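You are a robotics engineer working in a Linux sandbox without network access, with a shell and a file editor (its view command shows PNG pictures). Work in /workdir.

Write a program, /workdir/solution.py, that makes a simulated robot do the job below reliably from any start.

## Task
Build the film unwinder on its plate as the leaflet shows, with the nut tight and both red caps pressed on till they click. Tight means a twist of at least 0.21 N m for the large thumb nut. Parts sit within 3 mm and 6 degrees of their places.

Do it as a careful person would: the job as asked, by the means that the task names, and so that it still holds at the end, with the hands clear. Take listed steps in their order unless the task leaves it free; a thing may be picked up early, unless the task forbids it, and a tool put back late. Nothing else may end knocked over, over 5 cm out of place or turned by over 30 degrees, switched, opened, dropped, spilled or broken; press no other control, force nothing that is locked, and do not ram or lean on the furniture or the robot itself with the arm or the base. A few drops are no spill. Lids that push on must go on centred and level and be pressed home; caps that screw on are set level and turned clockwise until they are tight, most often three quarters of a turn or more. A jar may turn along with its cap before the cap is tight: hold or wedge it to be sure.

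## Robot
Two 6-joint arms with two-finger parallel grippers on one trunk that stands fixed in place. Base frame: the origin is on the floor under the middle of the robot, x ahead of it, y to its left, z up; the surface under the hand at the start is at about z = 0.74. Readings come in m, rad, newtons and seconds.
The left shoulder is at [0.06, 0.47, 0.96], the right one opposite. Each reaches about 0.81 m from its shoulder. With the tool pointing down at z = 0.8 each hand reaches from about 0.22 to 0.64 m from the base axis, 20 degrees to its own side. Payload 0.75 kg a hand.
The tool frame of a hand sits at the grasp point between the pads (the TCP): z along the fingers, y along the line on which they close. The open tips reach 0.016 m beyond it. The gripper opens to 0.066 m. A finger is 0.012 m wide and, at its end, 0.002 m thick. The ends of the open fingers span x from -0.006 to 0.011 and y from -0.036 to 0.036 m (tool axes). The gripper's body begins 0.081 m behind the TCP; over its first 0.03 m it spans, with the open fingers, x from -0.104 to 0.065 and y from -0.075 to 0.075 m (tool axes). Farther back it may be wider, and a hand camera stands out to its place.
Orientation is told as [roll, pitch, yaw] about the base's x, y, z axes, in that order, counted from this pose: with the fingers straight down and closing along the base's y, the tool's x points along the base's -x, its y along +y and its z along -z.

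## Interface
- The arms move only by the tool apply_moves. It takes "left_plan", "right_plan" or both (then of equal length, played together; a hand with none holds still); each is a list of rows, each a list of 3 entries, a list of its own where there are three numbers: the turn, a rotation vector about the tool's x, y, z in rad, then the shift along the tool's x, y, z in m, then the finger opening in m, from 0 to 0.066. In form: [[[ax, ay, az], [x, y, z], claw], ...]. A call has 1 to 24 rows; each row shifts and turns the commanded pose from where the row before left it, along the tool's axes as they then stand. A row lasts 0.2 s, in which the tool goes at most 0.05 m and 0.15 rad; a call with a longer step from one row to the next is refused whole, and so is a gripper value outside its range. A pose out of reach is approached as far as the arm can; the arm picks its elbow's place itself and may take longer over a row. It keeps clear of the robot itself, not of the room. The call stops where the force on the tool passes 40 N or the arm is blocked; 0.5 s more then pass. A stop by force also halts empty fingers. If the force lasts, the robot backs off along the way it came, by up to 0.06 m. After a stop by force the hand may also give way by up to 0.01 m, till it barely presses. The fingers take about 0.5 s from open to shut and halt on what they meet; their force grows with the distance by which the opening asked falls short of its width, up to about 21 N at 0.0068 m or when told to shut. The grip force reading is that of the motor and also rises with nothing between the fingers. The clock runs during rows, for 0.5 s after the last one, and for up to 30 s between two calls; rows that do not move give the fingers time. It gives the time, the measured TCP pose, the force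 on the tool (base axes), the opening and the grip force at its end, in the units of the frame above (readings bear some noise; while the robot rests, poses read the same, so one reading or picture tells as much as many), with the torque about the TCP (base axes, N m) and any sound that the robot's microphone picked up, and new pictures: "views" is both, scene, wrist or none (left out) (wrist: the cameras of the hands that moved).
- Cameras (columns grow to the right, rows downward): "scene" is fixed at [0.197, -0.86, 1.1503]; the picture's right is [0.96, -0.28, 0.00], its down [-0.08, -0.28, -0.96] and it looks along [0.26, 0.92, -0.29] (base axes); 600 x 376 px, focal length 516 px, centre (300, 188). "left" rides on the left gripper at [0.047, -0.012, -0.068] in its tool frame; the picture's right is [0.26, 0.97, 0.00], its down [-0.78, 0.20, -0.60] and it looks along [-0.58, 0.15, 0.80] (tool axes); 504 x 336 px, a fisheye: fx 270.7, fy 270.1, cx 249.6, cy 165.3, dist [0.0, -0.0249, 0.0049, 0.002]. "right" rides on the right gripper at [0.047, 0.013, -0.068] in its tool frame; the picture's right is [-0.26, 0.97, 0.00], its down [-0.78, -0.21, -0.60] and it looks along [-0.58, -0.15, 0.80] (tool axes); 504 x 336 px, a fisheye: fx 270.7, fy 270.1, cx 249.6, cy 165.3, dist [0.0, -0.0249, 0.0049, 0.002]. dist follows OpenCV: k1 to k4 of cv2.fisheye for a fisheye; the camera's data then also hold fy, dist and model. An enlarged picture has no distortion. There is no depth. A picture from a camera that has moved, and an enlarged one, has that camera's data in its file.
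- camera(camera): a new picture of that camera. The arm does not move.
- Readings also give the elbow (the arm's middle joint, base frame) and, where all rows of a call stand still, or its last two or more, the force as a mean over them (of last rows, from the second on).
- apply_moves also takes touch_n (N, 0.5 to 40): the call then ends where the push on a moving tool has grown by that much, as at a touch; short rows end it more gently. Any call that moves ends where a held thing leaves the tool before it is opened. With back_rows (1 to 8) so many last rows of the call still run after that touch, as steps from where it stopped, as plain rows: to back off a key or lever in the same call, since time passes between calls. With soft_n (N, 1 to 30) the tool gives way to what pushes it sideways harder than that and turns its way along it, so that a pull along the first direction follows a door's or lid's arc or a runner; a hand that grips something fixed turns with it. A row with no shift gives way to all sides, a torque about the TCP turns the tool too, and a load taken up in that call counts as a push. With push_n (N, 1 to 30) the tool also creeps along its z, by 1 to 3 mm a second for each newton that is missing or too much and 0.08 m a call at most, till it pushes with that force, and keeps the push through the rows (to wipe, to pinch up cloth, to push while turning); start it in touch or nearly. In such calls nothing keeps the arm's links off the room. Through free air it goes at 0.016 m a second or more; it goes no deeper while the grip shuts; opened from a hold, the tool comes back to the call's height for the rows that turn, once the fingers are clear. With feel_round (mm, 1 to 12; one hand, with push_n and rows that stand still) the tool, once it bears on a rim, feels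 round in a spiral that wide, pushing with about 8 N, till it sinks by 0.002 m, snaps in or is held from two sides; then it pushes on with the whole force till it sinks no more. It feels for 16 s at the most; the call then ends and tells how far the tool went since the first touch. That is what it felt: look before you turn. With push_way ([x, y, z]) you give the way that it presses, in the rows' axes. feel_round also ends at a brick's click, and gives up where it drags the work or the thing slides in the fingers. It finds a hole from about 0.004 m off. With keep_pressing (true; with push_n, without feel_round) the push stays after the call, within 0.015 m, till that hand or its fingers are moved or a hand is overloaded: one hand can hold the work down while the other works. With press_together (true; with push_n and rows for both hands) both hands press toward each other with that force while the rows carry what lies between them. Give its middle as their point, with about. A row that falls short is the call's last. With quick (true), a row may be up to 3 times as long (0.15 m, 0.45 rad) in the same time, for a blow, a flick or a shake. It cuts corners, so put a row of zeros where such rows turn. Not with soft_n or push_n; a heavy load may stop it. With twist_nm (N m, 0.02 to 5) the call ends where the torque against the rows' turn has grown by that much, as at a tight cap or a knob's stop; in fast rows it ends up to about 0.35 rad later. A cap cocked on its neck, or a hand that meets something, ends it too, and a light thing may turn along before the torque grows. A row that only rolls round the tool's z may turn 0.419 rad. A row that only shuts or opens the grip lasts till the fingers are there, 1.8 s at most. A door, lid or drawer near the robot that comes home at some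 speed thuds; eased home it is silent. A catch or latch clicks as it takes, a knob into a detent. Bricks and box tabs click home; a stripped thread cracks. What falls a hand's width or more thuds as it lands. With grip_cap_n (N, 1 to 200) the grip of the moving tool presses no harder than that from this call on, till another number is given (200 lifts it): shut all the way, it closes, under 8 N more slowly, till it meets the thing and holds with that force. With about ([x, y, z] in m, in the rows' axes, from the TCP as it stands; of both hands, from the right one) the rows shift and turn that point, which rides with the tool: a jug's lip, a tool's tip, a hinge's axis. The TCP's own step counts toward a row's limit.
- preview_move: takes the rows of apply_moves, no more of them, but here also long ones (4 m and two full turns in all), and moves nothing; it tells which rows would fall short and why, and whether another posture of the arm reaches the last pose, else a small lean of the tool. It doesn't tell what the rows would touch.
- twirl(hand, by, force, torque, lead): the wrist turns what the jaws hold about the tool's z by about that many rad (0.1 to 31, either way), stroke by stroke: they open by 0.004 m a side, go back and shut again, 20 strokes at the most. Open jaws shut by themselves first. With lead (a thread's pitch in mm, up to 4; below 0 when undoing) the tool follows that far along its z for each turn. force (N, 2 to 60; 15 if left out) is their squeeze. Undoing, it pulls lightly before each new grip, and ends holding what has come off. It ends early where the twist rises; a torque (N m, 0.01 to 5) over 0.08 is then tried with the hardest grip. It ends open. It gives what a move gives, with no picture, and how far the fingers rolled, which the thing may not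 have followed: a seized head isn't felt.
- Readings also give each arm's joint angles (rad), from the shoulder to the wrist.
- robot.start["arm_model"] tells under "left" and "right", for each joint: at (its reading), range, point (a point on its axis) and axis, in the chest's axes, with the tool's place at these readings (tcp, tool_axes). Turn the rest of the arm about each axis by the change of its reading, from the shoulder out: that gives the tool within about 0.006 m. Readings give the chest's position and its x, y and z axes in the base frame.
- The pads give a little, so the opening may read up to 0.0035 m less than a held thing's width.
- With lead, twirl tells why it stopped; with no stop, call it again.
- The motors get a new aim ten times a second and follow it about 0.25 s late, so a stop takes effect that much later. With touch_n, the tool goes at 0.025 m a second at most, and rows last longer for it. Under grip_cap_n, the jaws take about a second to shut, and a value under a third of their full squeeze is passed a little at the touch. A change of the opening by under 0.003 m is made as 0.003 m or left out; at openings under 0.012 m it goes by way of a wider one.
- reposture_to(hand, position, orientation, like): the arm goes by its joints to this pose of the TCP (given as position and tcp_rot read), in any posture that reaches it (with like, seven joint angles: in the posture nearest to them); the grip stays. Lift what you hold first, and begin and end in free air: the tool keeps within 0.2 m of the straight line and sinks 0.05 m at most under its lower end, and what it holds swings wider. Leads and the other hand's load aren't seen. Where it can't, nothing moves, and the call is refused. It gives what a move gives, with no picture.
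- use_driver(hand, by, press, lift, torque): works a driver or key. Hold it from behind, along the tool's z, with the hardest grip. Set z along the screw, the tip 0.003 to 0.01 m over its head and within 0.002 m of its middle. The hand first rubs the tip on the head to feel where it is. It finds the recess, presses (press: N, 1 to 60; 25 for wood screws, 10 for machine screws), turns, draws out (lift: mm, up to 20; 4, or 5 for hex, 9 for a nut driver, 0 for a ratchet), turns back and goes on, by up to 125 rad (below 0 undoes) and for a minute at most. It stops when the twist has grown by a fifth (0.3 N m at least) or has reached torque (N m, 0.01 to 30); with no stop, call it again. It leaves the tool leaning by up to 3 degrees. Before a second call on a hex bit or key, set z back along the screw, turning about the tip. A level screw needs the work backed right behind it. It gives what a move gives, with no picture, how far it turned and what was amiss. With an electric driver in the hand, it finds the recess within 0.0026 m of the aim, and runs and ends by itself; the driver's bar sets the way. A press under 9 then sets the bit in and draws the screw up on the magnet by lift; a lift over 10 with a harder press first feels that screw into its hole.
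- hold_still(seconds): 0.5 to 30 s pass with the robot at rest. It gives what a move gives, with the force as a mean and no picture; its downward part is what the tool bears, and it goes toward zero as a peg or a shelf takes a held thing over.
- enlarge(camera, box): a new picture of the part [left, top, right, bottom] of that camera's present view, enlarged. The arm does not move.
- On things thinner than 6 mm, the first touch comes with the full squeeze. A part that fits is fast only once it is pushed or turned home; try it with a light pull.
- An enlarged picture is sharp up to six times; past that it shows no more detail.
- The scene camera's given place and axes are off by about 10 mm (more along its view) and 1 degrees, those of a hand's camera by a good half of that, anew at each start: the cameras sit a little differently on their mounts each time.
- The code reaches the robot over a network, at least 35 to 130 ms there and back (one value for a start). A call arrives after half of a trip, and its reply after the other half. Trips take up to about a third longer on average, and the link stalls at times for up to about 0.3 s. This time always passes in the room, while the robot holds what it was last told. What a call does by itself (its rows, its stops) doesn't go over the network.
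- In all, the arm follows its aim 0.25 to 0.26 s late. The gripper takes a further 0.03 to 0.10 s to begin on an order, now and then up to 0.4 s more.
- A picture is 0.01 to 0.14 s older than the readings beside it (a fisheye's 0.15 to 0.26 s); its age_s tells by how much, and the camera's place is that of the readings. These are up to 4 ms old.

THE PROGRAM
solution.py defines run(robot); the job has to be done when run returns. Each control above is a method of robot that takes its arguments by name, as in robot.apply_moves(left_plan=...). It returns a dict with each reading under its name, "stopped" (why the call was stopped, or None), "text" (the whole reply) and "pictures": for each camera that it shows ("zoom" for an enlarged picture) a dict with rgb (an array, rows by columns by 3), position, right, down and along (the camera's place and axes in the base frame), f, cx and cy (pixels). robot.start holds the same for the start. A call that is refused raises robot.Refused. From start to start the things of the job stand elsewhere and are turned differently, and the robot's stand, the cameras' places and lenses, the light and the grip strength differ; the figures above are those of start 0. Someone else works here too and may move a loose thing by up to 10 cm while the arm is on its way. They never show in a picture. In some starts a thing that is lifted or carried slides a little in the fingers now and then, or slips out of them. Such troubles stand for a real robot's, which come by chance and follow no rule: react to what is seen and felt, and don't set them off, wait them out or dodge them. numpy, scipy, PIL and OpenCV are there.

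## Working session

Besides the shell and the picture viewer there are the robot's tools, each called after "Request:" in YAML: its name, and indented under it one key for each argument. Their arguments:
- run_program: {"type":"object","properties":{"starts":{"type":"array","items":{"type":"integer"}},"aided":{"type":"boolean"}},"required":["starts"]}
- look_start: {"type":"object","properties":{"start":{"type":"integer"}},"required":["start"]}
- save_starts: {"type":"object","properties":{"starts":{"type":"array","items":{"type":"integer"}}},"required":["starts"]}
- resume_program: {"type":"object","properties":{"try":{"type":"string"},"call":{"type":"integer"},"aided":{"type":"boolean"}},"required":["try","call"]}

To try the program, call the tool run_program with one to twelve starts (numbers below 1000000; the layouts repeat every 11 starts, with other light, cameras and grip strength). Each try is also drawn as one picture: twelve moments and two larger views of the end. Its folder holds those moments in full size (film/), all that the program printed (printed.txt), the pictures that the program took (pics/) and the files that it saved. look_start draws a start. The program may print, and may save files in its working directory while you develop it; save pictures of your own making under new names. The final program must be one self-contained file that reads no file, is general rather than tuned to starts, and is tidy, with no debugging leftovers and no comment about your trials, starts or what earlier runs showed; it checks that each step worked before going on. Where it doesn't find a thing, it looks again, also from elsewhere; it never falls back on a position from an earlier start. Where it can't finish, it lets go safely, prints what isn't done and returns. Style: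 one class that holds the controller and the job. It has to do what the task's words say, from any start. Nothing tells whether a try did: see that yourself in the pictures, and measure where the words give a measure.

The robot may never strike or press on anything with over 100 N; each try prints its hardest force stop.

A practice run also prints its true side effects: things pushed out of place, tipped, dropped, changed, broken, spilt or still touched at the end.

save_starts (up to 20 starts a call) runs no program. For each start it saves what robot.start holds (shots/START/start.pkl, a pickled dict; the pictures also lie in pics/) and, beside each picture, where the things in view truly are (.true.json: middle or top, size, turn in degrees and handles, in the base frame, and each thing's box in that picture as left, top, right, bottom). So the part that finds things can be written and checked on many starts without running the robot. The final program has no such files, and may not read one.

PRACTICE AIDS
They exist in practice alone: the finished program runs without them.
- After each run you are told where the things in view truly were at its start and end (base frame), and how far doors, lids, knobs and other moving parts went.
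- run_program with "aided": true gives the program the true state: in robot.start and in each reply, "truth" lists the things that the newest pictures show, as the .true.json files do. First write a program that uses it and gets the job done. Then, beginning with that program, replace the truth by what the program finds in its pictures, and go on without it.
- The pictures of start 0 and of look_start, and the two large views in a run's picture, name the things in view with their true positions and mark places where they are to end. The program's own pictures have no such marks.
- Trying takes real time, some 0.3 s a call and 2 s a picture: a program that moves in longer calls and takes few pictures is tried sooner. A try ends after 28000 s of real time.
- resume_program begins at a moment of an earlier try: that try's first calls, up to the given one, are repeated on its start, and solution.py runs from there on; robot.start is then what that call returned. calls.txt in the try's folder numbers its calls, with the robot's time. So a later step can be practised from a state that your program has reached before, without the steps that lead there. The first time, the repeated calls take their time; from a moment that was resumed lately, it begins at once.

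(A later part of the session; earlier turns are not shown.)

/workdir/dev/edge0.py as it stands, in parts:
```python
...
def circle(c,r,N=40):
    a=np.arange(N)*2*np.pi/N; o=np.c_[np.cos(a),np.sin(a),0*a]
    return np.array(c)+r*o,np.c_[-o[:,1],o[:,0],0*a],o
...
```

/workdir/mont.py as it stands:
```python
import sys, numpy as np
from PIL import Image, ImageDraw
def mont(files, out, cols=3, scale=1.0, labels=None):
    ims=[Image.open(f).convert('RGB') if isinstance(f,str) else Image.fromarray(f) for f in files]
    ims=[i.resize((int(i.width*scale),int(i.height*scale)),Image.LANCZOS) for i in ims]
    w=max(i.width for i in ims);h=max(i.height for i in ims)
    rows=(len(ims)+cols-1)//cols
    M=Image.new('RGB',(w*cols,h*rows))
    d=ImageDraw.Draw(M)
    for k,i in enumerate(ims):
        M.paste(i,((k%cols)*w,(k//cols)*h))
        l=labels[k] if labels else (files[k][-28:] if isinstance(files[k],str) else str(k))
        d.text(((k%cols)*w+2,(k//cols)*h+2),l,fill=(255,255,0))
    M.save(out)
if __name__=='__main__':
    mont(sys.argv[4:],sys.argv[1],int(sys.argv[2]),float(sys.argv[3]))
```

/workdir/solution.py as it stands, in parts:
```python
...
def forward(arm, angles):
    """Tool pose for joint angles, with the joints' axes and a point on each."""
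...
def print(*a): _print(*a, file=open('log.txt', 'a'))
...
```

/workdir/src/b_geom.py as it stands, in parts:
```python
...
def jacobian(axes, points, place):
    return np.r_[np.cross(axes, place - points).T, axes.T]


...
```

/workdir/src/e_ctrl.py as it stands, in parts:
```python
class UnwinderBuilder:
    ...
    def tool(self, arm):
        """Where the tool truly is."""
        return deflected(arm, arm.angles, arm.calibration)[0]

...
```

```bash
cd /workdir; cat runs/009_start12/log.txt; for s in 13 15 16 17 18 19 20 21; do echo "== $s"; grep -v "settle\|pred err" runs/009_start$s/log.txt | cut -c1-170; grep "pred err" runs/009_start$s/log.txt | sed -n '4,5p;9,10p' | cut -c1-75;  grep settle runs/009_start$s/log.txt | sed 's/.*settle \([A-Za-z]*\) \([0-9.]*\).*/\1 \2/' | tr '\n' ';'; echo; done; python3 - <<'E'
import pickle,numpy as np
from mont import mont
ims=[];lab=[]
for s in (12,13,15,16,17,18,19,20,21):
    views=pickle.load(open(f'runs/009_start{s}/views.pkl','rb'))[0]
    for v in views[:2]: ims.append(v.image); lab.append(f'{s} {v.arm.hand}')
mont(ims,'v/surv.png',6,.65,lab)
E
```

```text
fingers True [-3.86 -3.78  0.92 -0.86  0.44  5.5 ]
plate 0.93220717 [0.52 0.05 0.75] 0.1925363540649414
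1.0 None
fingers True [ 0.52 -0.68 -7.28 -3.27  0.7   6.47]
plate 0.4538576 [ 0.26 -0.32  0.75] 0.18903183937072754
== 13
fingers True [ 2.75  4.84 -7.47 -1.85  0.39  1.66]
plate 0.93921465 [ 0.48 -0.08  0.75] 0.19449663162231445
0.9494949494949495 0
True [ 494.27 -100.77  749.23]
fingers True [-4.44  2.3   5.27  1.57 -1.31 -2.17]
plate 0.8886024 [ 0.5  -0.12  0.75] 0.20791387557983398
0.9901960784313726 0
True [ 479.81 -106.65  749.81]
[ 14.4   13.47 -13.51   1.44 -39.85 -26.79 -11.03  11.23  15.26 -11.38   0.     2.76   4.36  -7.16  -2.34   0.65  -3.61] [ 481.5  -113.22  749.17]
[-33.15   0.38  -0.35  50.74  -0.24 -71.48  -1.47   2.27  10.31  21.59  -0.02  -4.15   2.34   5.3    1.92  -4.21  -2.51] [ 486.9  -108.54  748.44]
left pred err [ 0.03 -0.97 -0.61 -4.32 -0.63 -0.02] 0.9 227 True lead [  0.
left pred err [ 0.19 -0.03  0.03 -0.83 -0.44  0.04] 0.88 157 True lead [ 3.
right pred err [ 0.64 -0.24 -0.28  1.89 -1.01 -0.3 ] 0.86 210 True lead [ 1
right pred err [ 0.22  0.28  0.05  1.19 -1.99  0.19] 0.83 187 True lead [-3
True 9.9;True 1.6;True 4.8;True 2.4;True 0.8;True 9.6;True 7.1;True 2.3;True 0.8;
== 15
fingers True [ 3.78 -3.84 -3.    5.15  0.1  -6.75]
plate 0.8134949 [ 0.5  -0.16  0.75] 0.18662214279174805
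1.0 0
True [ 491.66 -150.54  747.56]
fingers True [-6.58  1.73  8.54  1.05  2.62 -3.94]
plate 0.91050667 [ 0.47 -0.16  0.75] 0.18970513343811035
0.9821428571428571 0
True [ 476.41 -156.9   748.07]
[ -3.53   4.15  -3.03   1.54  26.25 -58.7   -4.37  10.67  11.01  -2.91  -0.02   3.69  -3.26  -3.33  10.9    4.06  -5.38] [ 476.55 -156.1   748.98]
[ 12.56  15.51  -2.76 -23.9  -10.01 -17.8  -22.56  -5.7   26.12   4.16  -0.01  -6.69   1.4    8.19  -1.51   8.42  -5.74] [ 481.49 -152.07  748.07]
left pred err [ 0.18 -0.51  0.02 -0.69 -3.82  0.66] 0.85 210 True lead [  0
left pred err [ 0.15 -0.21  0.09  0.3   0.77  0.28] 0.85 145 True lead [  3
right pred err [ 0.92 -0.57 -0.18  3.18 -5.99  0.65] 0.86 210 True lead [-1
right pred err [ 0.18  0.35 -0.08  1.82 -4.81  0.36] 0.84 191 True lead [ -
True 10.3;False 11.8;False 12.3;True 7.9;True 2.8;True 7.3;False 13.8;False 14.6;True 7.5;
== 16
fingers True [-1.5  -0.89 -4.48 -0.93  1.52  4.79]
plate 0.8704323 [ 0.48 -0.11  0.75] 0.19386959075927734
0.935064935064935 0
True [ 473.35 -110.7   748.09]
fingers True [-6.89 -1.68  2.91 -1.04 -1.61 -0.12]
plate 0.89607 [ 0.49 -0.12  0.75] 0.19871091842651367
0.9902912621359223 0
True [ 480.05 -105.1   748.47]
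[-6.51 -0.46 -0.56  6.32  9.56 19.13  7.84  6.69 11.29 15.08  0.01 -1.78 -0.25 -4.95  4.42  7.52  7.89] [ 478.68 -105.67  748.8 ]
[ -2.08  17.89 -12.01   9.09 -10.9  -42.29 -21.14  10.67  21.26  18.23  -0.02  -6.77  -2.28   2.66  -7.67  -1.18  -3.29] [ 484.48 -101.51  747.59]
left pred err [ 0.5  -0.2  -0.84 -5.2  -3.35  0.71] 0.91 230 True lead [ -2
left pred err [-0.48  0.1  -0.29 -0.53  1.15  0.12] 0.9 159 True lead [ 1.3
right pred err [ 0.4  -0.    0.21  3.44 -2.17 -0.57] 0.87 214 True lead [-0
right pred err [-0.04 -0.11 -0.1   1.17 -2.39 -0.16] 0.87 189 True lead [ 0
False 10.6;True 4.7;True 4.7;False 10.5;True 0.8;True 9.7;True 0.7;True 3.1;True 4.5;
== 17
fingers True [ 4.26  8.38 -0.54 -2.4   1.06  0.89]
plate 0.44636017 [ 0.5  -0.16  0.75] 0.21384930610656738
fingers True [ 3.12  5.39 -5.21 -3.63  0.85  3.67]
plate 0.82016075 [ 0.55 -0.16  0.75] 0.2374587059020996
0.9607843137254902 0
True [ 526.78 -148.39  747.77]
[ -9.39   3.55   2.52  16.13  28.51 -36.39  -6.25   9.25   2.37  19.02   0.01   4.21   8.52  -0.64  -0.86   1.96   1.59] [ 528.33 -154.67  748.41]
[ -7.91   2.66   0.8   38.88   7.08  -6.06  -5.09 -19.04  25.46   2.35  -0.     3.22   4.85  -5.75  -9.6    3.73   1.53] [ 529.58 -150.22  749.24]
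left pred err [ 0.27 -0.45 -0.36 -2.85 -1.78  0.86] 0.88 211 True lead [  0
left pred err [-0.33  0.29 -0.15  0.2   0.46 -0.41] 0.83 181 True lead [ 3.
right pred err [ 0.14 -0.95  0.08  0.15 -3.5  -0.9 ] 0.89 224 True lead [ 1
right pred err [ 0.29  0.08  0.31  0.44 -3.47 -0.39] 0.86 204 True lead [ -
True 2.4;True 3.9;True 4.5;True 5.3;True 1.5;True 2.2;True 3.8;True 7.5;True 3.0;
== 18
fingers True [-8.49  7.21 10.86 -1.05  0.68 -1.41]
plate 0.8948385 [0.5  0.06 0.75] 0.20312952995300293
0.9833333333333333 0
True [545.86  68.98 748.91]
fingers True [ 1.96  4.45 -9.52 -5.65  1.24  6.86]
plate 0.36867824 [0.44 0.01 0.75] 0.20279145240783691
[  0.17  10.6   -3.34 -79.77 -45.74 -49.31  -7.46  15.09  28.96  18.98   0.01  -8.75   7.1   10.6   -1.37   5.85  -1.98] [547.06  57.84 747.54]
[-23.54  11.18 -12.27  57.55  -2.57 -63.19 -15.05   9.26  22.39  26.02  -0.01   1.86   3.53 -10.14 -14.39   5.6    3.96] [536.14  45.87 748.58]
left pred err [ 0.5  -0.95 -0.05 -4.82 -0.3   1.04] 0.94 232 True lead [ -2
left pred err [-0.4  -0.5  -0.12 -3.32 -3.72  0.55] 0.86 194 True lead [ 1.
right pred err [ 0.48 -0.11 -0.53 -0.63 -8.46  1.68] 0.88 179 True lead [  
right pred err [ 0.13 -0.09  0.06  1.13 -1.35  0.23] 0.85 197 True lead [-2
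True 9.8;True 9.7;True 5.9;True 4.9;True 0.8;True 0.8;True 4.8;True 8.0;True 0.8;
== 19
fingers True [ 2.89  1.31 -2.89 -1.95  1.24  3.46]
plate 0.9076009 [ 0.48 -0.09  0.75] 0.19077777862548828
0.9454545454545454 0
True [ 490.09 -104.92  748.97]
fingers True [ 2.32  4.74  1.81 -3.08  0.52  3.5 ]
plate 0.91591287 [ 0.48 -0.11  0.75] 0.23870611190795898
0.991304347826087 0
True [ 482.73 -107.41  749.62]
[  6.91   2.1   -3.14  -8.57 -31.07  -2.23  -5.02  21.25  21.26  25.53   0.02   2.7    2.19  -3.58   3.48   7.39   9.81] [ 482.65 -108.7   749.64]
[ -8.66   0.67   1.82   6.95 -13.14 -23.57  -4.39  -5.06  22.13  26.17  -0.     2.45   4.33   1.61  -6.11   1.91   2.33] [ 484.81 -106.07  749.09]
left pred err [ 0.1  -0.79 -0.66 -5.37 -6.19 -0.73] 0.89 224 True lead [ -3
left pred err [ 0.04 -0.02 -0.39 -0.77 -1.8  -0.79] 0.92 166 True lead [  4
right pred err [ 1.07 -0.17  0.01  2.89 -2.65  0.3 ] 0.86 215 True lead [ 2
right pred err [ 0.3  -0.02 -0.02  0.04 -3.3  -0.29] 0.83 195 True lead [ -
True 7.0;False 10.9;True 4.8;True 10.1;True 1.5;False 11.0;True 6.1;False 11.0;True 7.1;
== 20
fingers True [-2.72 -0.93 11.98  0.69  0.43  0.32]
plate 0.7501499 [ 0.52 -0.05  0.75] 0.19012236595153809
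0.967741935483871 0
True [533.28 -53.26 748.36]
fingers True [ 2.09  1.89 -7.31 -1.44  2.67  1.8 ]
plate 0.73825336 [ 0.52 -0.06  0.75] 0.23491382598876953
0.978494623655914 0
True [533.11 -54.7  748.61]
[  7.93   3.99  -9.58 -13.21 -10.94  11.8   -3.15   5.83   9.2    5.42  -0.    -2.72  -0.75  11.94   3.19   1.3    1.53] [533.63 -56.48 750.32]
[ 13.99   0.47  -2.15 -30.63 -30.86   7.5   -2.58  -3.03  24.45  10.15  -0.     1.65   1.38  -7.94  -6.72  10.64  -0.65] [536.45 -53.33 749.48]
left pred err [ 0.1  -0.43 -0.2   0.59  0.4  -0.14] 0.87 219 True lead [ -1
left pred err [-0.28  0.08  0.57  0.73  3.19  0.94] 0.86 158 True lead [  2
right pred err [ 0.19 -0.4  -0.07  0.21 -5.05 -1.63] 0.86 210 True lead [  
right pred err [ 0.07 -0.18  0.03  0.73 -3.56 -0.53] 0.85 198 True lead [-3
True 5.6;True 2.9;False 10.5;True 5.3;True 7.7;True 9.0;False 10.7;True 1.5;True 4.5;
== 21
fingers True [ 3.18 -2.37 -0.39 -0.64 -0.97 -0.93]
plate 0.8123528 [ 0.5  -0.09  0.75] 0.1905667781829834
0.9139784946236559 0
True [ 521.31 -115.67  748.95]
fingers True [-6.11 -0.7  10.1  -2.77  2.6   6.57]
plate 0.84334546 [ 0.53 -0.1   0.75] 0.20937061309814453
0.9897959183673469 0
True [ 531.59 -111.65  748.04]
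[ 12.6    9.57  -7.83   8.75 -39.45  68.57 -14.29   9.72   2.06   7.67   0.01   3.38  -3.13  -0.19  -5.03  -4.76  -4.73] [ 529.88 -114.07  749.2 ]
[  4.03  16.2  -13.97 -44.76   0.91 -49.51 -14.75  14.81  19.26  29.48   0.01  -6.44  -0.14   9.95   1.09   8.34   9.95] [ 535.77 -109.63  747.91]
left pred err [-0.1  -0.98 -0.64 -0.1   0.92  0.8 ] 0.88 223 True lead [ -2
left pred err [ 0.31  0.06 -0.59 -2.03 -2.91 -0.94] 0.89 149 True lead [  1
right pred err [ 0.27 -0.36 -0.11  3.84 -4.59  1.41] 0.86 211 True lead [ 2
right pred err [-0.    0.2  -0.28  4.   -3.09  1.22] 0.85 193 True lead [ -
False 10.5;True 3.7;True 4.5;True 2.5;True 5.4;True 5.4;True 0.7;True 6.3;True 2.2;
```

View /workdir/v/surv.png

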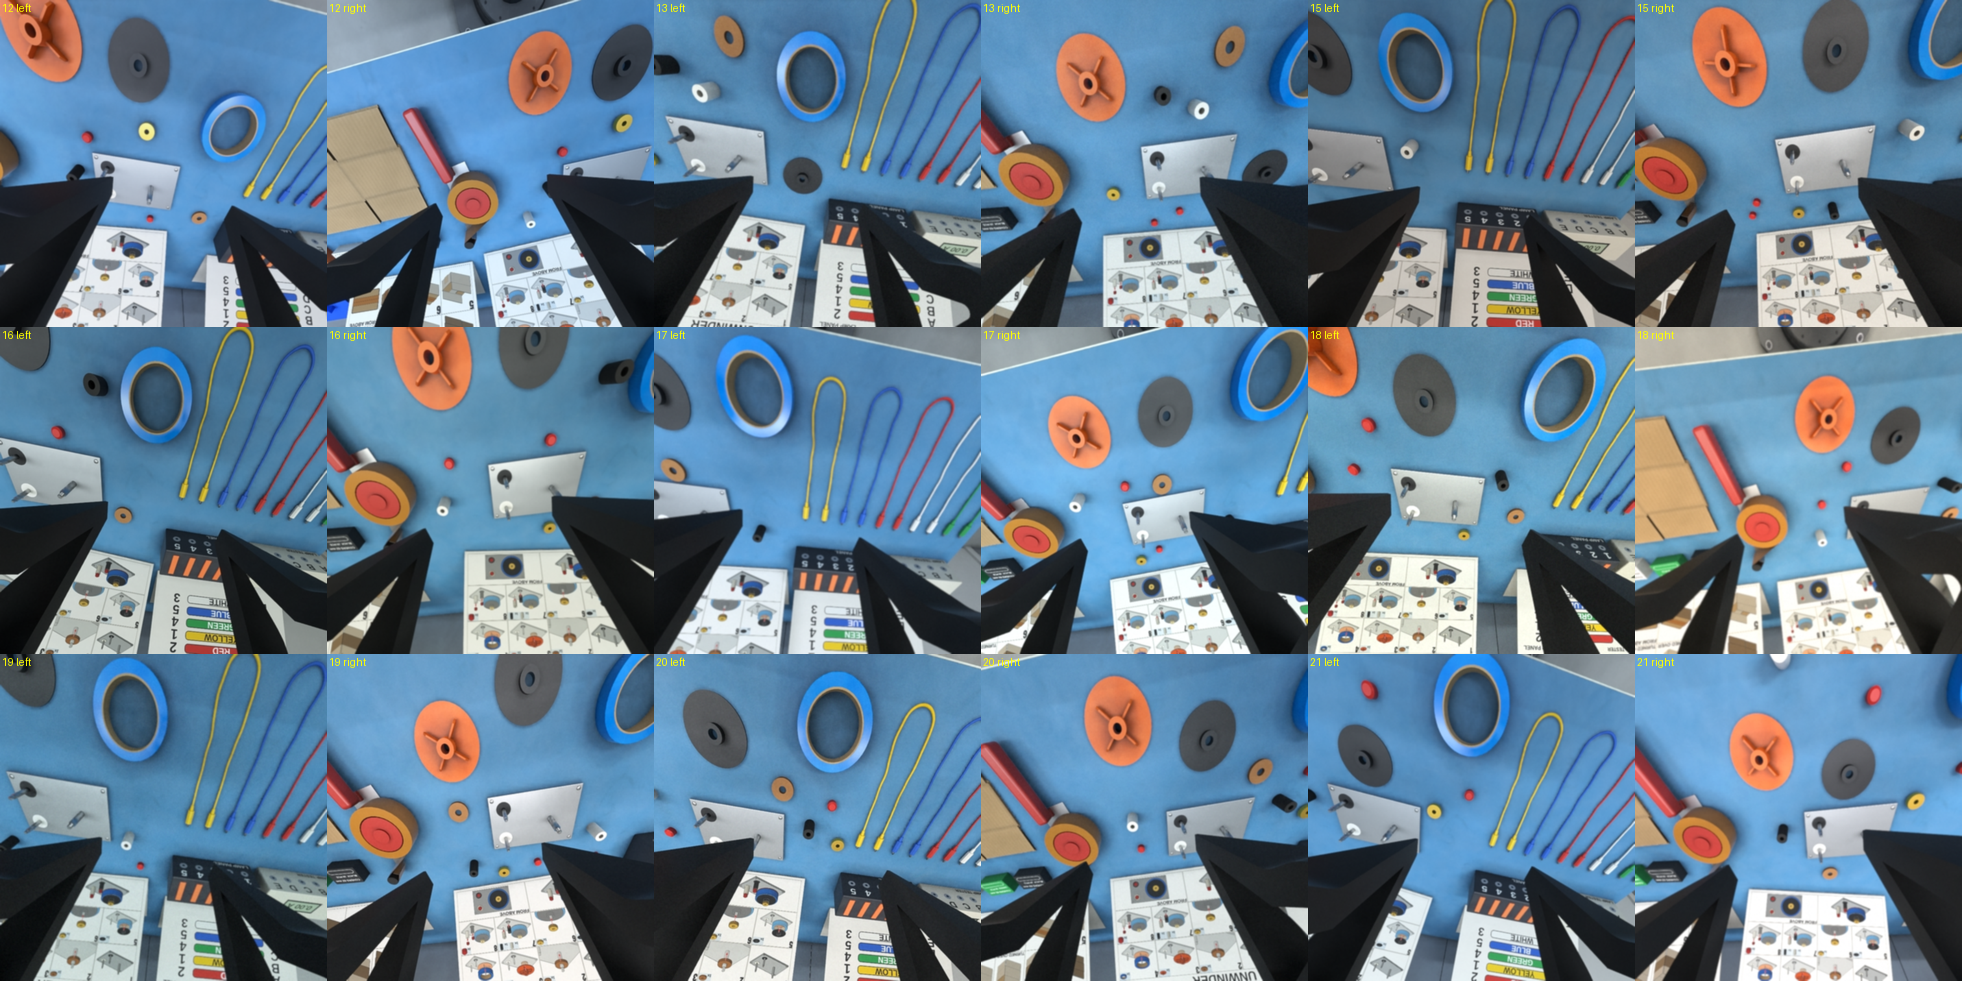

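```bash
cd /workdir && cat > /tmp/s.py <<'E'
import sys; sys.path.insert(0,'/workdir')
import pickle, numpy as np
from solution import *
np.set_printoptions(linewidth=220,suppress=True,precision=1,formatter={'float':lambda x:f'{x:6.1f}'})
LOG,arms=pickle.load(open('runs/009_start19/log.pkl','rb'))
last={}; n=0
for h,t,aim,q,F,k in LOG:
    if h in last and h=='right' and t>75 and n<48:
        a0,q0=last[h]; p=forward(arms[h],q)[0][:3,3]-forward(arms[h],q0)[0][:3,3]
        if k==1: print('da',(aim-a0)*1e3,'dq',(q-q0)*1e3,'lead',(aim-q)*1e3,'dp',p*1e3); n+=1
        else: print('glide',k,'lead',(aim-q)*1e3)
    last[h]=(aim,q)
E
python3 /tmp/s.py
```

```text
(no output)
```

```bash
cd /workdir && sed -i 's/if k==1: print/if k==1 or 0: print/' /tmp/s.py && python3 - <<'E'
import pickle
LOG,arms=pickle.load(open('/workdir/runs/009_start19/log.pkl','rb'))
print(len(LOG),LOG[-1])
E
sed -i 's/t>75/True/' /tmp/s.py; python3 /tmp/s.py | head -70
```

```text
114 ('right', 150.5, array([ 0.62784917,  0.83605766,  0.63444023, -0.01526617,  1.22734768,
        0.01842937]), array([ 0.62813084,  0.88650277,  0.62318602, -0.01929029,  1.23891831,
        0.02314362]), array([ 0.5 ,  1.3 , -4.6 ,  0.13, -0.16, -0.04]), 5)
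```

```bash
cd /workdir && rm -f log.txt && cat > make.sh <<'E'
#!/bin/bash
cd /workdir; cat src/*.py > lib.py; cp lib.py solution.py; for d in "$@"; do cat dev/$d.py >> solution.py; done; python3 -m py_compile solution.py
E
./make.sh d1; sed -i 's/from solution/from lib/; s/and True and/and t>75 and/' /tmp/s.py; python3 /tmp/s.py | head -70
```

```text
glide 6 lead [  -4.1    5.6   12.7    4.4  -11.6   -7.9]
glide 9 lead [  -3.6    7.7   17.2   -4.4  -16.4   -1.5]
da [   0.0    1.4    4.0   -3.1   -3.8    9.6] dq [  -3.0    1.4    6.0   -0.0   -8.4   -0.9] lead [  -0.6    7.6   15.2   -7.4  -11.8    9.1] dp [  -0.0   -1.5   -2.1]
da [   0.0   -0.0    0.0    6.7    7.7    0.0] dq [  -0.4    1.7    4.0    0.2   -0.7    5.5] lead [  -0.2    5.9   11.2   -0.9   -3.4    3.6] dp [  -1.3   -0.9   -1.7]
da [   0.0    0.0   -0.0    3.4  -10.5    0.0] dq [   1.5    1.7    0.6    0.2   -1.3    7.4] lead [  -1.7    4.2   10.7    2.3  -12.6   -3.8] dp [  -0.5    0.5   -0.9]
da [  -0.0    0.0   -0.0    0.4   -5.2   -0.0] dq [   0.0   -0.6    1.4    2.3   -3.9   -3.3] lead [  -1.7    4.7    9.3    0.4  -14.0   -0.5] dp [   0.1    0.5   -0.1]
da [  -0.0   -0.0    0.0   -5.3   -3.8    0.0] dq [  -1.6    0.9   -0.4   -0.2   -7.5   -1.5] lead [  -0.1    3.8    9.7   -4.7  -10.3    1.0] dp [   1.7    0.1   -0.3]
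da [   0.0    0.0    0.0    5.9    8.3    0.0] dq [   0.0   -0.0    1.3    0.0   -1.2    2.0] lead [  -0.1    3.9    8.4    1.2   -0.8   -1.0] dp [  -0.2   -0.1   -0.3]
da [  -0.0   -0.0   -0.0    1.9    1.4   -0.0] dq [   0.6    0.7   -0.3    0.1    1.7    0.6] lead [  -0.7    3.2    8.8    3.0   -1.1   -1.6] dp [  -0.4    0.1   -0.2]
da [   7.0    0.0  -16.7   -9.8   15.9   -8.6] dq [   0.8   -0.0   -8.0    0.0   18.0  -13.2] lead [   5.4    3.3    0.0   -6.7   -3.2    3.0] dp [  -0.7   -0.0    2.0]
da [   0.0    0.0   -0.0   -0.9   -8.6    0.0] dq [   3.7    0.3   -3.0   -3.8   -4.2    0.8] lead [   1.8    3.0    3.0   -3.9   -7.6    2.2] dp [   1.2    1.8    0.6]
da [   0.0    0.0   -0.0   -4.9   10.9    0.0] dq [  -0.7    0.1    0.2   -3.7   -1.3    0.4] lead [   2.5    2.9    2.9   -5.1    4.5    1.8] dp [   0.6   -0.7   -0.1]
da [   0.0   -0.0    0.0   -0.9    5.6    0.0] dq [   0.2    0.2   -0.5   -1.0   14.3   -2.3] lead [   2.2    2.7    3.4   -4.9   -4.2    4.0] dp [  -2.3   -1.4    0.1]
da [   0.0    0.0    0.0   -0.5  -11.2    0.0] dq [   1.2   -1.0    1.6   -2.6  -10.6    1.7] lead [   1.1    3.6    1.8   -2.8   -4.8    2.4] dp [   1.4    0.9   -0.0]
da [   0.0    0.0    0.0   -0.7    7.5    0.0] dq [  -0.7    0.2    0.1    2.5    1.7   -1.1] lead [   1.7    3.4    1.8   -6.0    1.1    3.4] dp [  -0.4   -0.1   -0.1]
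glide 10 lead [  -0.0   18.3    4.8   -1.1  -10.7    3.1]
da [  -5.7   10.8  -12.2    7.7   -3.5  -10.1] dq [   0.3   13.8    1.7    0.1   -8.5    0.3] lead [  -6.0   15.3   -9.1    6.5   -5.7   -7.4] dp [  -0.7   -0.4   -5.2]
da [   0.0    0.0    0.0    0.1   -7.7   -0.0] dq [   0.1    5.1   -4.6   -0.1   -2.5    0.2] lead [  -6.1   10.2   -4.5    6.6  -10.9   -7.5] dp [   1.3    1.1   -0.8]
glide 11 lead [   1.1   13.6    3.1    5.8   -7.3   -7.5]
da [   0.1    0.0    0.0    3.7   -0.8    0.0] dq [   0.0    2.2    0.8   -0.0   -3.0    0.0] lead [   1.2   11.4    2.3    9.5   -5.1   -7.5] dp [   0.0    0.0   -1.1]
da [   0.1    0.0    0.0    3.7   -0.8    0.0] dq [   0.5   -0.5    2.1    6.2   -4.7   -1.3] lead [   0.8   11.9    0.3    6.9   -1.2   -6.2] dp [  -0.9    0.8   -0.3]
da [  -0.0    0.0    0.0   -5.9    0.0    0.0] dq [   0.1    0.6   -0.1   -0.0    0.6   -3.9] lead [   0.7   11.3    0.4    1.1   -1.8   -2.3] dp [  -0.1   -0.1   -0.2]
da [  -0.0    0.0    0.0   -2.0   -0.4    0.0] dq [   0.0    0.2    0.1    0.0   -0.3    0.0] lead [   0.7   11.1    0.3   -1.0   -1.9   -2.3] dp [   0.0   -0.0   -0.1]
da [  -0.0   -0.0    0.0   -2.0   -0.4    0.0] dq [  -0.1    0.7   -0.4   -0.0    0.7   -3.1] lead [   0.8   10.4    0.7   -2.9   -2.9    0.8] dp [  -0.0   -0.1   -0.2]
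da [   0.0   -0.0    0.0   -1.8   -0.8    0.0] dq [   0.4   -0.7    1.6  -11.3   -1.8    7.3] lead [   0.4   11.1   -0.9    6.6   -1.9   -6.5] dp [   1.3   -1.0   -0.1]
da [   0.1    0.0    0.0   10.0   -1.4    0.0] dq [  -0.1    0.3    0.8    5.0   -1.1   -3.2] lead [   0.7   10.8   -1.7   11.6   -2.2   -3.4] dp [  -0.7    0.3   -0.3]
da [   0.1    0.0    0.0    2.4   -1.8    0.0] dq [   0.2    0.1    0.3    0.0   -0.4    0.2] lead [   0.6   10.8   -2.0   14.0   -3.6   -3.6] dp [  -0.1   -0.0   -0.1]
da [   0.1    0.0    0.0    2.1   -2.0    0.0] dq [  -0.2    1.6   -2.4    6.4    1.7    1.9] lead [   0.8    9.2    0.4    9.7   -7.2   -5.5] dp [  -0.6    0.8   -0.1]
da [   0.0   -0.0    0.0   -6.4   -0.6   -0.0] dq [   0.7    0.9    0.5   -2.6   -1.4   -1.8] lead [   0.2    8.2   -0.0    5.9   -6.5   -3.7] dp [   0.1   -0.1   -0.5]
da [   0.0    0.0    0.0   -1.7   -0.8    0.0] dq [  -0.4   -0.1    0.6   -0.1   -4.5   -2.3] lead [   0.5    8.3   -0.6    4.3   -2.8   -1.4] dp [   0.5    0.5   -0.1]
da [   0.0    0.0    0.0   -0.9    8.0    0.0] dq [  -0.1   -0.0    0.5   -0.0   -0.4   -0.1] lead [   0.6    8.3   -1.0    3.4    5.7   -1.3] dp [   0.0   -0.1   -0.1]
da [   0.0    0.0   -0.0   -0.7    1.7    0.0] dq [   0.1    0.2    0.2    0.1    5.7    0.0] lead [   0.5    8.2   -1.2    2.6    1.7   -1.3] dp [  -0.7   -1.0   -0.1]
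da [  -0.0   -0.0   -0.0   -1.0   -9.2    0.0] dq [   0.1    0.4   -0.7   -2.5   -0.7    1.6] lead [   0.4    7.8   -0.5    4.1   -6.8   -2.9] dp [   0.5    0.1   -0.0]
glide 18 lead [  -3.0   -2.1   29.5    0.9  -24.4    4.2]
da [   5.2  -39.2   21.6   -2.6  -11.3   -0.0] dq [  -0.6   -0.5   36.9    2.4  -22.5   -1.0] lead [   2.8  -40.8   14.3   -4.0  -13.3    5.2] dp [  -4.8   -1.9  -10.5]
da [   1.3   -7.7  -12.8   -4.4    9.3    0.1] dq [   2.4   -2.8   -9.0   -5.2    5.0    3.5] lead [   1.7  -45.7   10.5   -3.1   -9.0    1.9] dp [   1.5    1.0    4.2]
da [   0.0    0.0    0.0   -1.9   -7.2    0.0] dq [   0.3   -1.9   -7.4   -0.3   -0.7    0.3] lead [   1.4  -43.8   17.9   -4.7  -15.5    1.6] dp [   2.1    1.0    3.2]
da [  -0.0   -0.0    0.0   -2.2   13.9    0.0] dq [   0.1   -0.5   -0.6    0.3   10.1    0.0] lead [   1.3  -43.3   18.5   -7.2  -11.7    1.6] dp [  -1.7   -0.6    0.5]
da [   0.0    0.0    0.0   -2.6    0.8    0.0] dq [  -0.3   -1.2    1.4   -3.1   -1.0    0.3] lead [   1.6  -42.1   17.1   -6.7   -9.9    1.2] dp [   0.3   -0.7    0.3]
da [  -5.1   -2.3   13.9    6.1  -11.3   -8.7] dq [   0.1    0.7   12.6    1.0   -9.5   -7.0] lead [  -3.6  -45.0   18.4   -1.5  -11.8   -0.4] dp [  -1.5   -0.4   -4.1]
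da [  -0.8   -3.1  -10.4    1.4   -0.0    8.1] dq [  -0.7   -2.2    2.8    2.0   -4.6    4.0] lead [  -3.7  -45.9    5.2   -2.1   -7.1    3.8] dp [   0.4    0.2    0.4]
da [  -0.0   -0.0    0.0   -4.8   -3.2    0.0] dq [  -0.0    0.9   -4.1   -0.0    2.2   -0.0] lead [  -3.7  -46.8    9.3   -6.9  -12.6    3.8] dp [   0.5    0.2    0.7]
glide 9 lead [   1.2    0.7   20.6   -2.9  -19.0   -3.6]
da [   0.1   11.6    0.0    7.1   -3.8   -0.0] dq [   0.1   10.8    5.8    1.6  -13.6   -2.4] lead [   1.1    1.5   14.8    2.6   -9.3   -1.2] dp [  -0.4    0.2   -8.0]
da [  -0.0    3.4  -13.4    1.8   13.5    8.0] dq [   1.2   10.5  -18.4    5.0   23.8    5.7] lead [  -0.0   -5.6   19.8   -0.6  -19.6    1.1] dp [  -1.9    0.8   -1.4]
da [   0.0    0.0    0.0   -8.7   -9.0    0.0] dq [   0.4   -1.1    3.3   -6.4  -14.1    0.3] lead [  -0.5   -4.5   16.5   -3.0  -14.4    0.8] dp [   2.2    0.2    0.2]
da [   0.0    0.0    0.0   -1.2   11.4    0.0] dq [  -0.3    2.9   -1.3   -3.1    3.5    1.1] lead [  -0.2   -7.4   17.8   -1.0   -6.5   -0.3] dp [  -0.3   -1.0   -1.5]
da [   0.1    0.0   -0.0    5.7    2.3    0.0] dq [  -0.0   -2.2    8.0    0.0   -3.8    0.0] lead [  -0.1   -5.2    9.8    4.7   -0.3   -0.3] dp [  -0.9   -0.5   -1.2]
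da [   0.1    0.0   -0.0    1.8   -7.7   -0.0] dq [  -0.0    1.1   -1.9    3.2    3.8   -0.5] lead [  -0.0   -6.3   11.7    3.3  -11.8    0.2] dp [  -0.6    0.3   -0.2]
da [   0.0    0.0    0.0    0.0   -3.3    0.0] dq [   0.7   -1.7   -1.0    4.8   -0.4    0.5] lead [  -0.7   -4.6   12.7   -1.5  -14.7   -0.3] dp [  -0.1    1.4    1.4]
da [   0.0    0.0    0.0   -9.5   -1.0    0.0] dq [  -0.7    2.3   -3.9   -8.2    1.7    1.0] lead [  -0.0   -6.9   16.5   -2.8  -17.4   -1.3] dp [   1.2   -1.5   -0.2]
da [   0.1    0.0    0.0    6.0    0.0    0.0] dq [   0.4    0.2    2.6    4.9   -4.9    0.2] lead [  -0.3   -7.2   14.0   -1.6  -12.5   -1.5] dp [  -0.3    1.1   -0.8]
da [  -0.0    0.0    0.0   -6.4    7.4    0.0] dq [   0.1    0.1    1.4   -1.7    7.5   -0.1] lead [  -0.4   -7.3   12.6   -6.3  -12.6   -1.3] dp [  -1.5   -1.1   -0.9]
da [  -5.7  -37.1   10.2    6.7  -11.2   -9.4] dq [  -5.2    0.0    8.5    3.3  -10.6  -14.2] lead [  -0.9  -44.5   14.3   -2.9  -13.2    3.5] dp [   1.1   -2.4   -2.4]
```

```bash
cd /workdir && cat dev/plot.py && cat > /tmp/s2.py <<'E'
import sys; sys.path.insert(0,'/workdir')
import pickle, numpy as np, glob, cv2
from lib import *
from mont import mont
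ims=[]
runs=sorted(glob.glob('runs/009_*/log.pkl'))[1:]
cols=[(255,0,0),(0,160,0),(0,0,255),(200,160,0),(200,0,200),(0,180,180),(0,0,0),(130,130,130)]
D=[]
for ri,f in enumerate(runs):
    LOG,arms=pickle.load(open(f,'rb')); last={}
    for h,t,aim,q,F,k in LOG:
        if h in last and k==1:
            a0,q0=last[h]; tool,ax,pt=forward(arms[h],q); D.append((ri,aim-q0,q-q0,jacobian(ax,pt,tool[:3,3]).T@F,aim-q))
        last[h]=(aim,q)
for j in range(6):
    im=np.full((400,500,3),255,np.uint8); sx=[14,3.5,5,9,6,9][j]*1e3; 
    cv2.line(im,(250,0),(250,400),(200,200,200)); cv2.line(im,(0,200),(500,200),(200,200,200))
    for m in range(-60,61,10): cv2.putText(im,str(m),(int(250+m*sx/1e3),395),0,.35,(0,0,0)); cv2.putText(im,str(m),(2,int(200-m*sx/1e3)),0,.35,(0,0,0))
    for ri,x,y,_,_ in D: cv2.circle(im,(int(250+x[j]*sx),int(200-y[j]*sx)),2,cols[ri],-1)
    ims.append(im)
for j in range(6):
    im=np.full((400,500,3),255,np.uint8); sx=[14,3.5,5,9,6,9][j]*1e3; sy=[200,40,80,600,400,1500][j]
    cv2.line(im,(250,0),(250,400),(200,200,200)); cv2.line(im,(0,200),(500,200),(200,200,200))
    for ri,_,_,y,x in D: cv2.circle(im,(int(250+x[j]*sx),int(200-y[j]*sy)),2,cols[ri],-1)
    ims.append(im); print(j,np.polyfit([d[4][j] for d in D],[d[3][j] for d in D],1))
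mont(ims,'v/dz.png',6,.66)
E
python3 /tmp/s2.py
```

```text
import numpy as np, cv2
COL=[(200,0,0),(0,130,0),(0,0,220),(200,130,0),(150,0,150),(0,150,150),(90,90,90)]
def panel(series,title='',w=300,h=220):
    im=np.full((h,w,3),255,np.uint8)
    X=np.concatenate([np.asarray(s[0],float) for s in series]);Y=np.concatenate([np.asarray(s[1],float) for s in series])
    x0,x1,y0,y1=X.min(),X.max()+1e-9,Y.min(),Y.max()+1e-9
    f=lambda x,y:np.int32(np.c_[8+(np.asarray(x)-x0)/(x1-x0)*(w-16),h-8-(np.asarray(y)-y0)/(y1-y0)*(h-36)])
    if y0<0<y1: cv2.polylines(im,[f([x0,x1],[0,0])],False,(190,190,190))
    for k,s in enumerate(series):
        p=f(*s); cv2.polylines(im,[p],False,COL[k%7],1,cv2.LINE_AA)
        for q in p: cv2.circle(im,tuple(q),1,COL[k%7],-1)
    cv2.putText(im,title,(3,11),0,.38,(0,0,0)); cv2.putText(im,'x %.4g..%.4g y %.3g..%.3g'%(x0,x1,y0,y1),(3,24),0,.38,(0,0,0))
    cv2.rectangle(im,(0,0),(w-1,h-1),(0,0,0)); return im
def grid(ps,cols,out):
    while len(ps)%cols: ps.append(ps[0]*0)
    cv2.imwrite(out,np.vstack([np.hstack(ps[i:i+cols]) for i in range(0,len(ps),cols)])[...,::-1])
0 [0.07640243 0.01328933]
1 [0.54397188 0.02184774]
2 [-3.47584814  0.7696121 ]
3 [0.11065852 0.00229344]
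4 [2.09951198 0.58472137]
5 [ 0.00020533 -0.00087916]
```

View /workdir/v/dz.png

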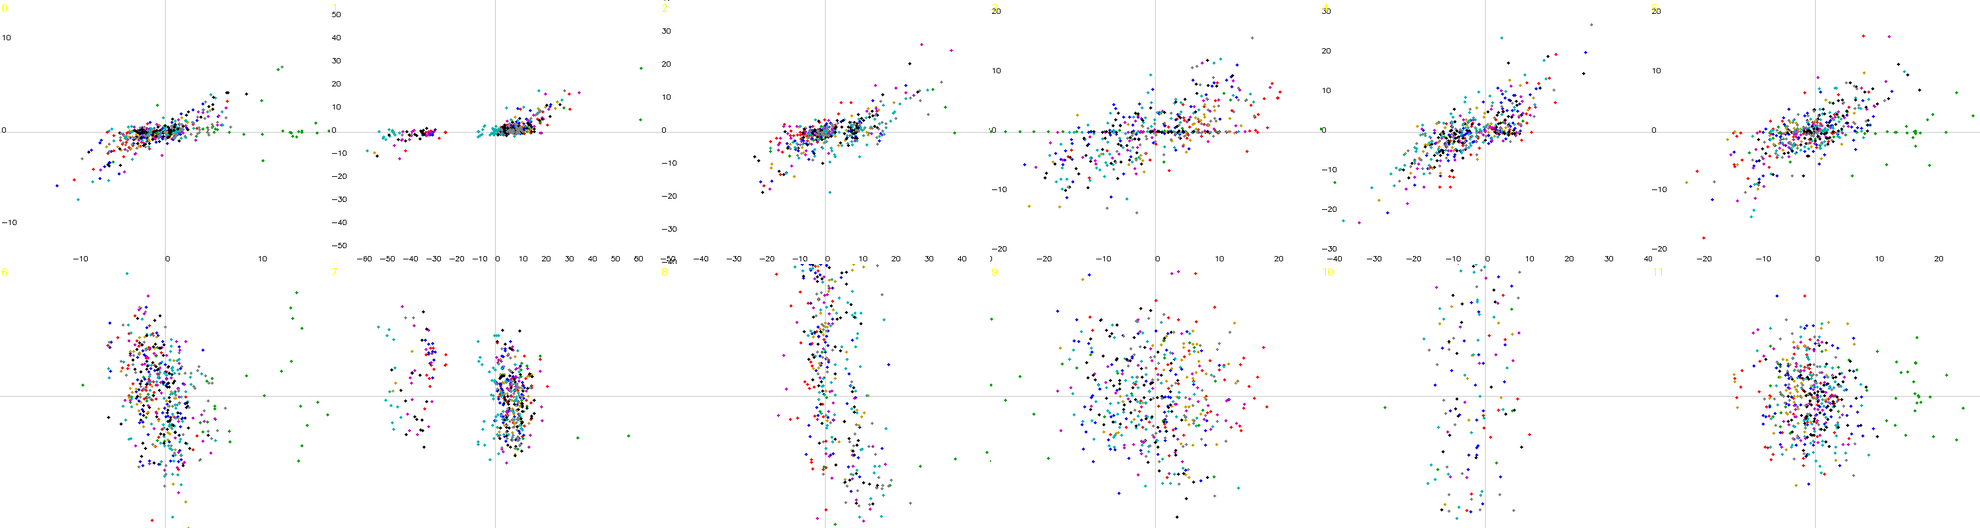

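```bash
cd /workdir
cat > dev/col.py <<'E'
import sys; sys.path.insert(0,'/workdir')
import pickle, numpy as np, cv2, glob
from lib import *
from mont import mont
rows=[]
for f in sorted(glob.glob('runs/00[89]_*/views.pkl')):
  views,plate,s,truth=pickle.load(open(f,'rb'))
  vs=sorted([v for v in views if v.tag not in('cal','survey')],key=lambda v:v.tag)
  if len(vs)==9: rows+=[v.image for v in vs]
mont(rows,'v/all.png',9,.36,['']*len(rows))
E
python3 dev/col.py
```

```text
(no output)
```

View /workdir/v/all.png

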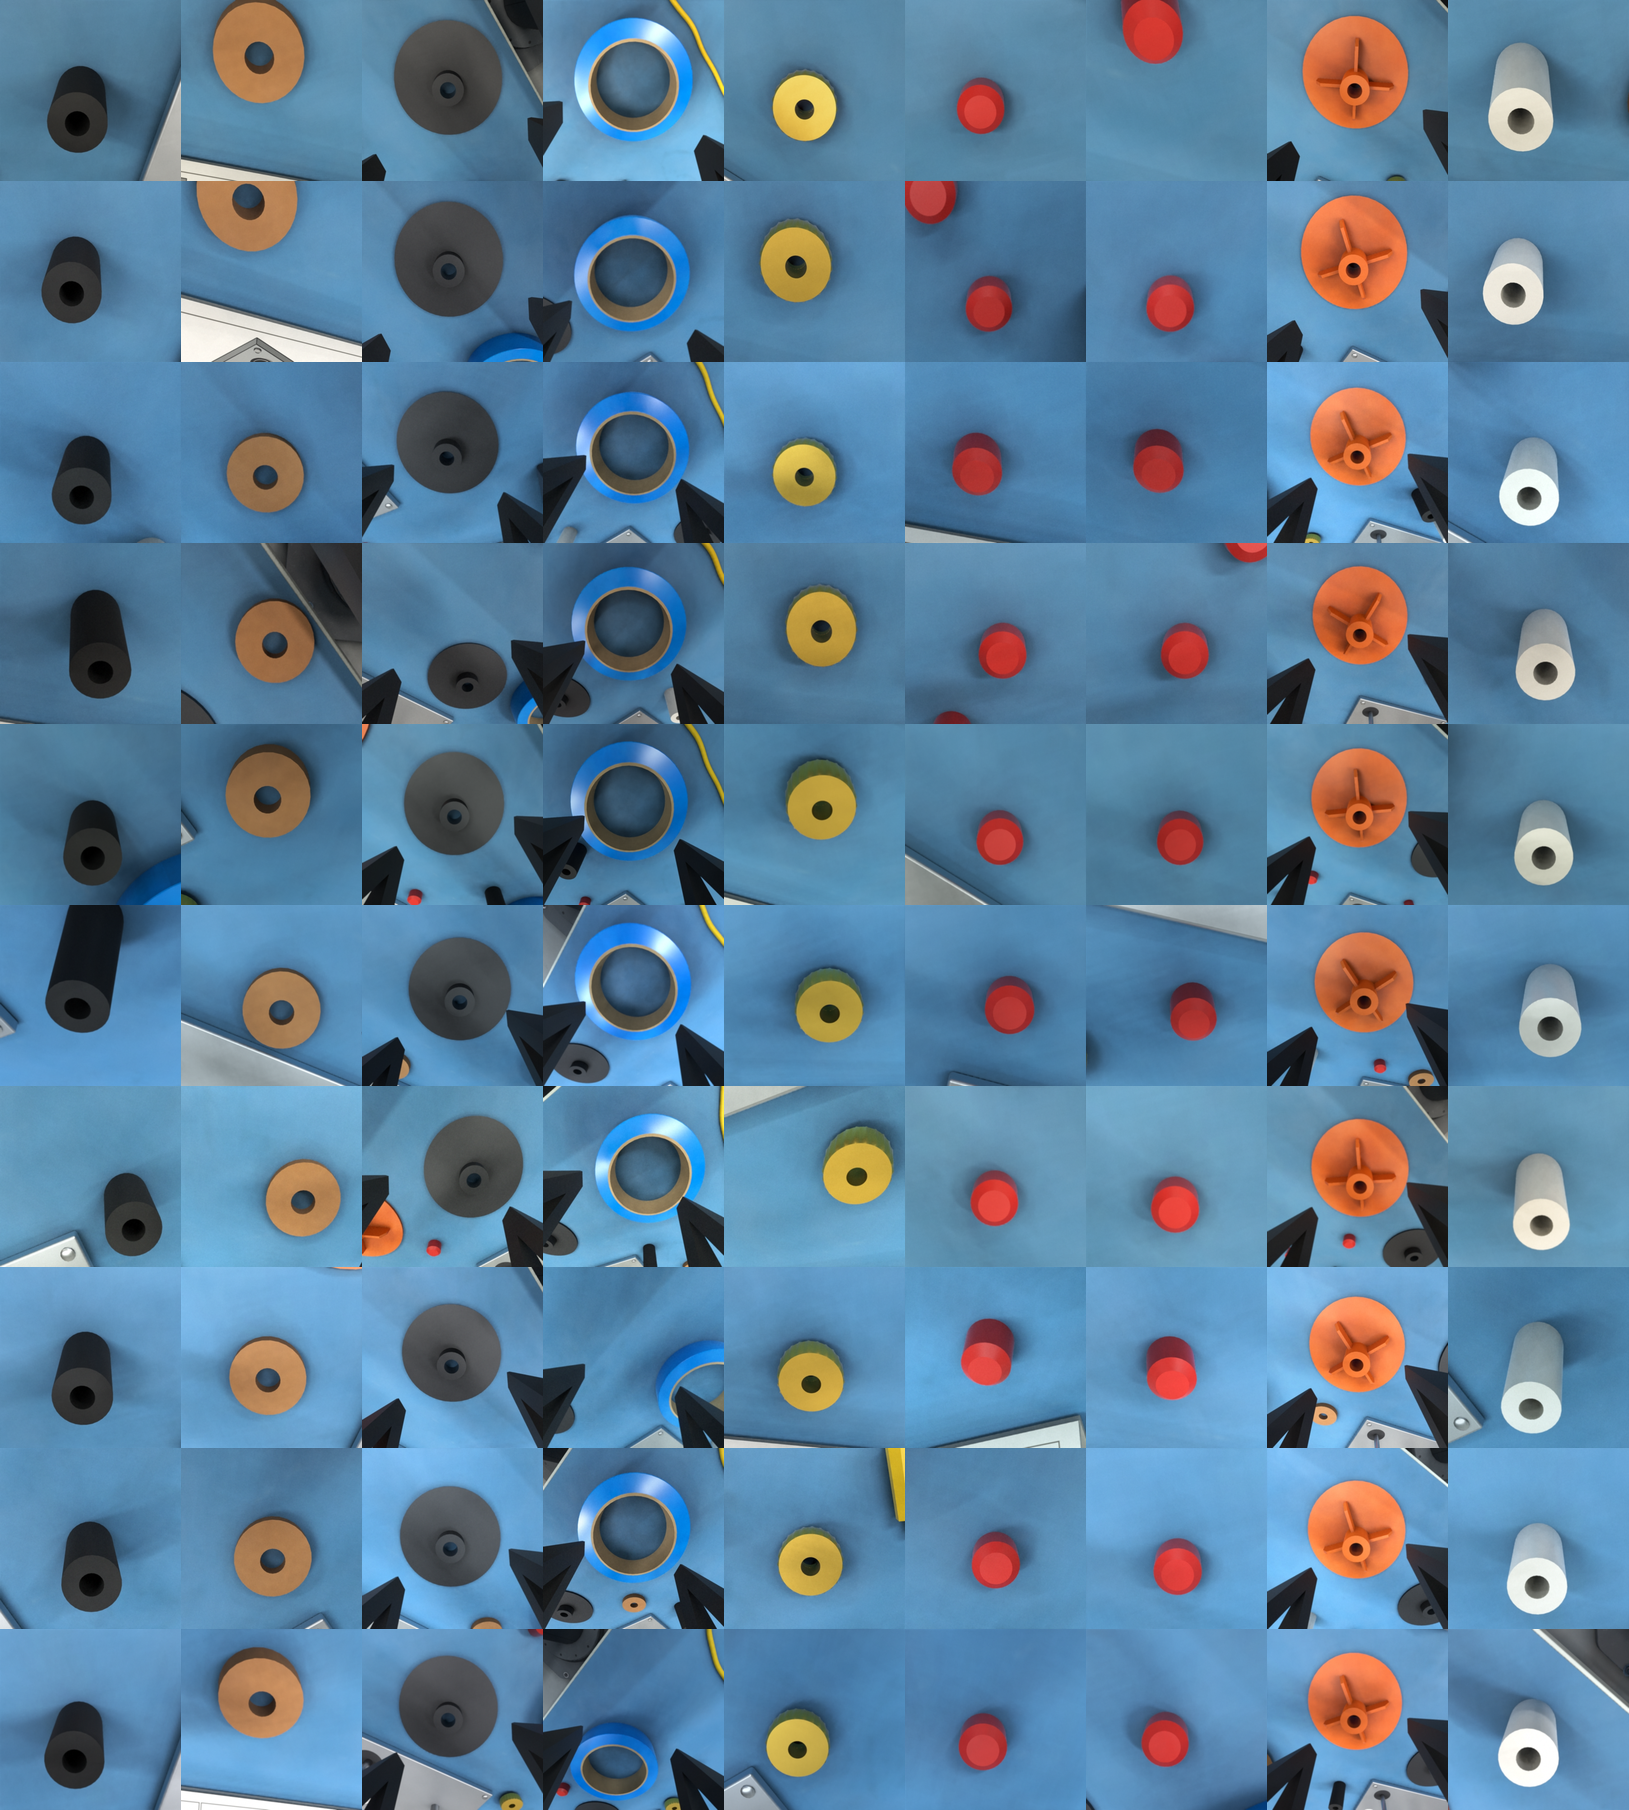

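```bash
cd /workdir && cat > dev/col.py <<'E'
import sys; sys.path.insert(0,'/workdir')
import pickle, numpy as np, cv2, glob
from lib import *
from mont import mont
P={}
rng=np.random.default_rng(0)
for f in sorted(glob.glob('runs/00[89]_*/views.pkl')):
  views,plate,s,truth=pickle.load(open(f,'rb'))
  for v in views:
    im=v.image.reshape(-1,3) if v.tag in('cal','survey') else v.image[60:400,130:380].reshape(-1,3)
    P.setdefault(v.tag,[]).append(im[rng.integers(0,len(im),2500)])
ims=[];lab=[]
for k,p in P.items():
    if k=='survey': continue
    p=np.concatenate(p); hsv=cv2.cvtColor(np.float32(p[None])/255,cv2.COLOR_RGB2HSV)[0]
    im=np.full((600,480,3),255,np.uint8); im[300:]=235
    for g in range(0,360,30): cv2.line(im,(int(g*4/3),0),(int(g*4/3),300),(210,210,210)); cv2.putText(im,str(g-60),(int(g*4/3),298),0,.35,(0,0,0))
    for g in range(10): cv2.line(im,(0,g*30),(480,g*30),(210,210,210));cv2.line(im,(0,300+g*30),(480,300+g*30),(210,210,210));cv2.line(im,(g*48,300),(g*48,600),(210,210,210))
    im[np.int32((1-hsv[:,1])*299),np.int32((hsv[:,0]+60)%360*4/3)]=p
    im[np.int32(300+(1-hsv[:,2])*299),np.int32(hsv[:,1]*479)]=np.minimum(p,200)
    ims.append(im); lab.append(k)
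mont(ims,'v/col.png',5,.8,lab)
E
python3 dev/col.py
```

```text
(no output)
```

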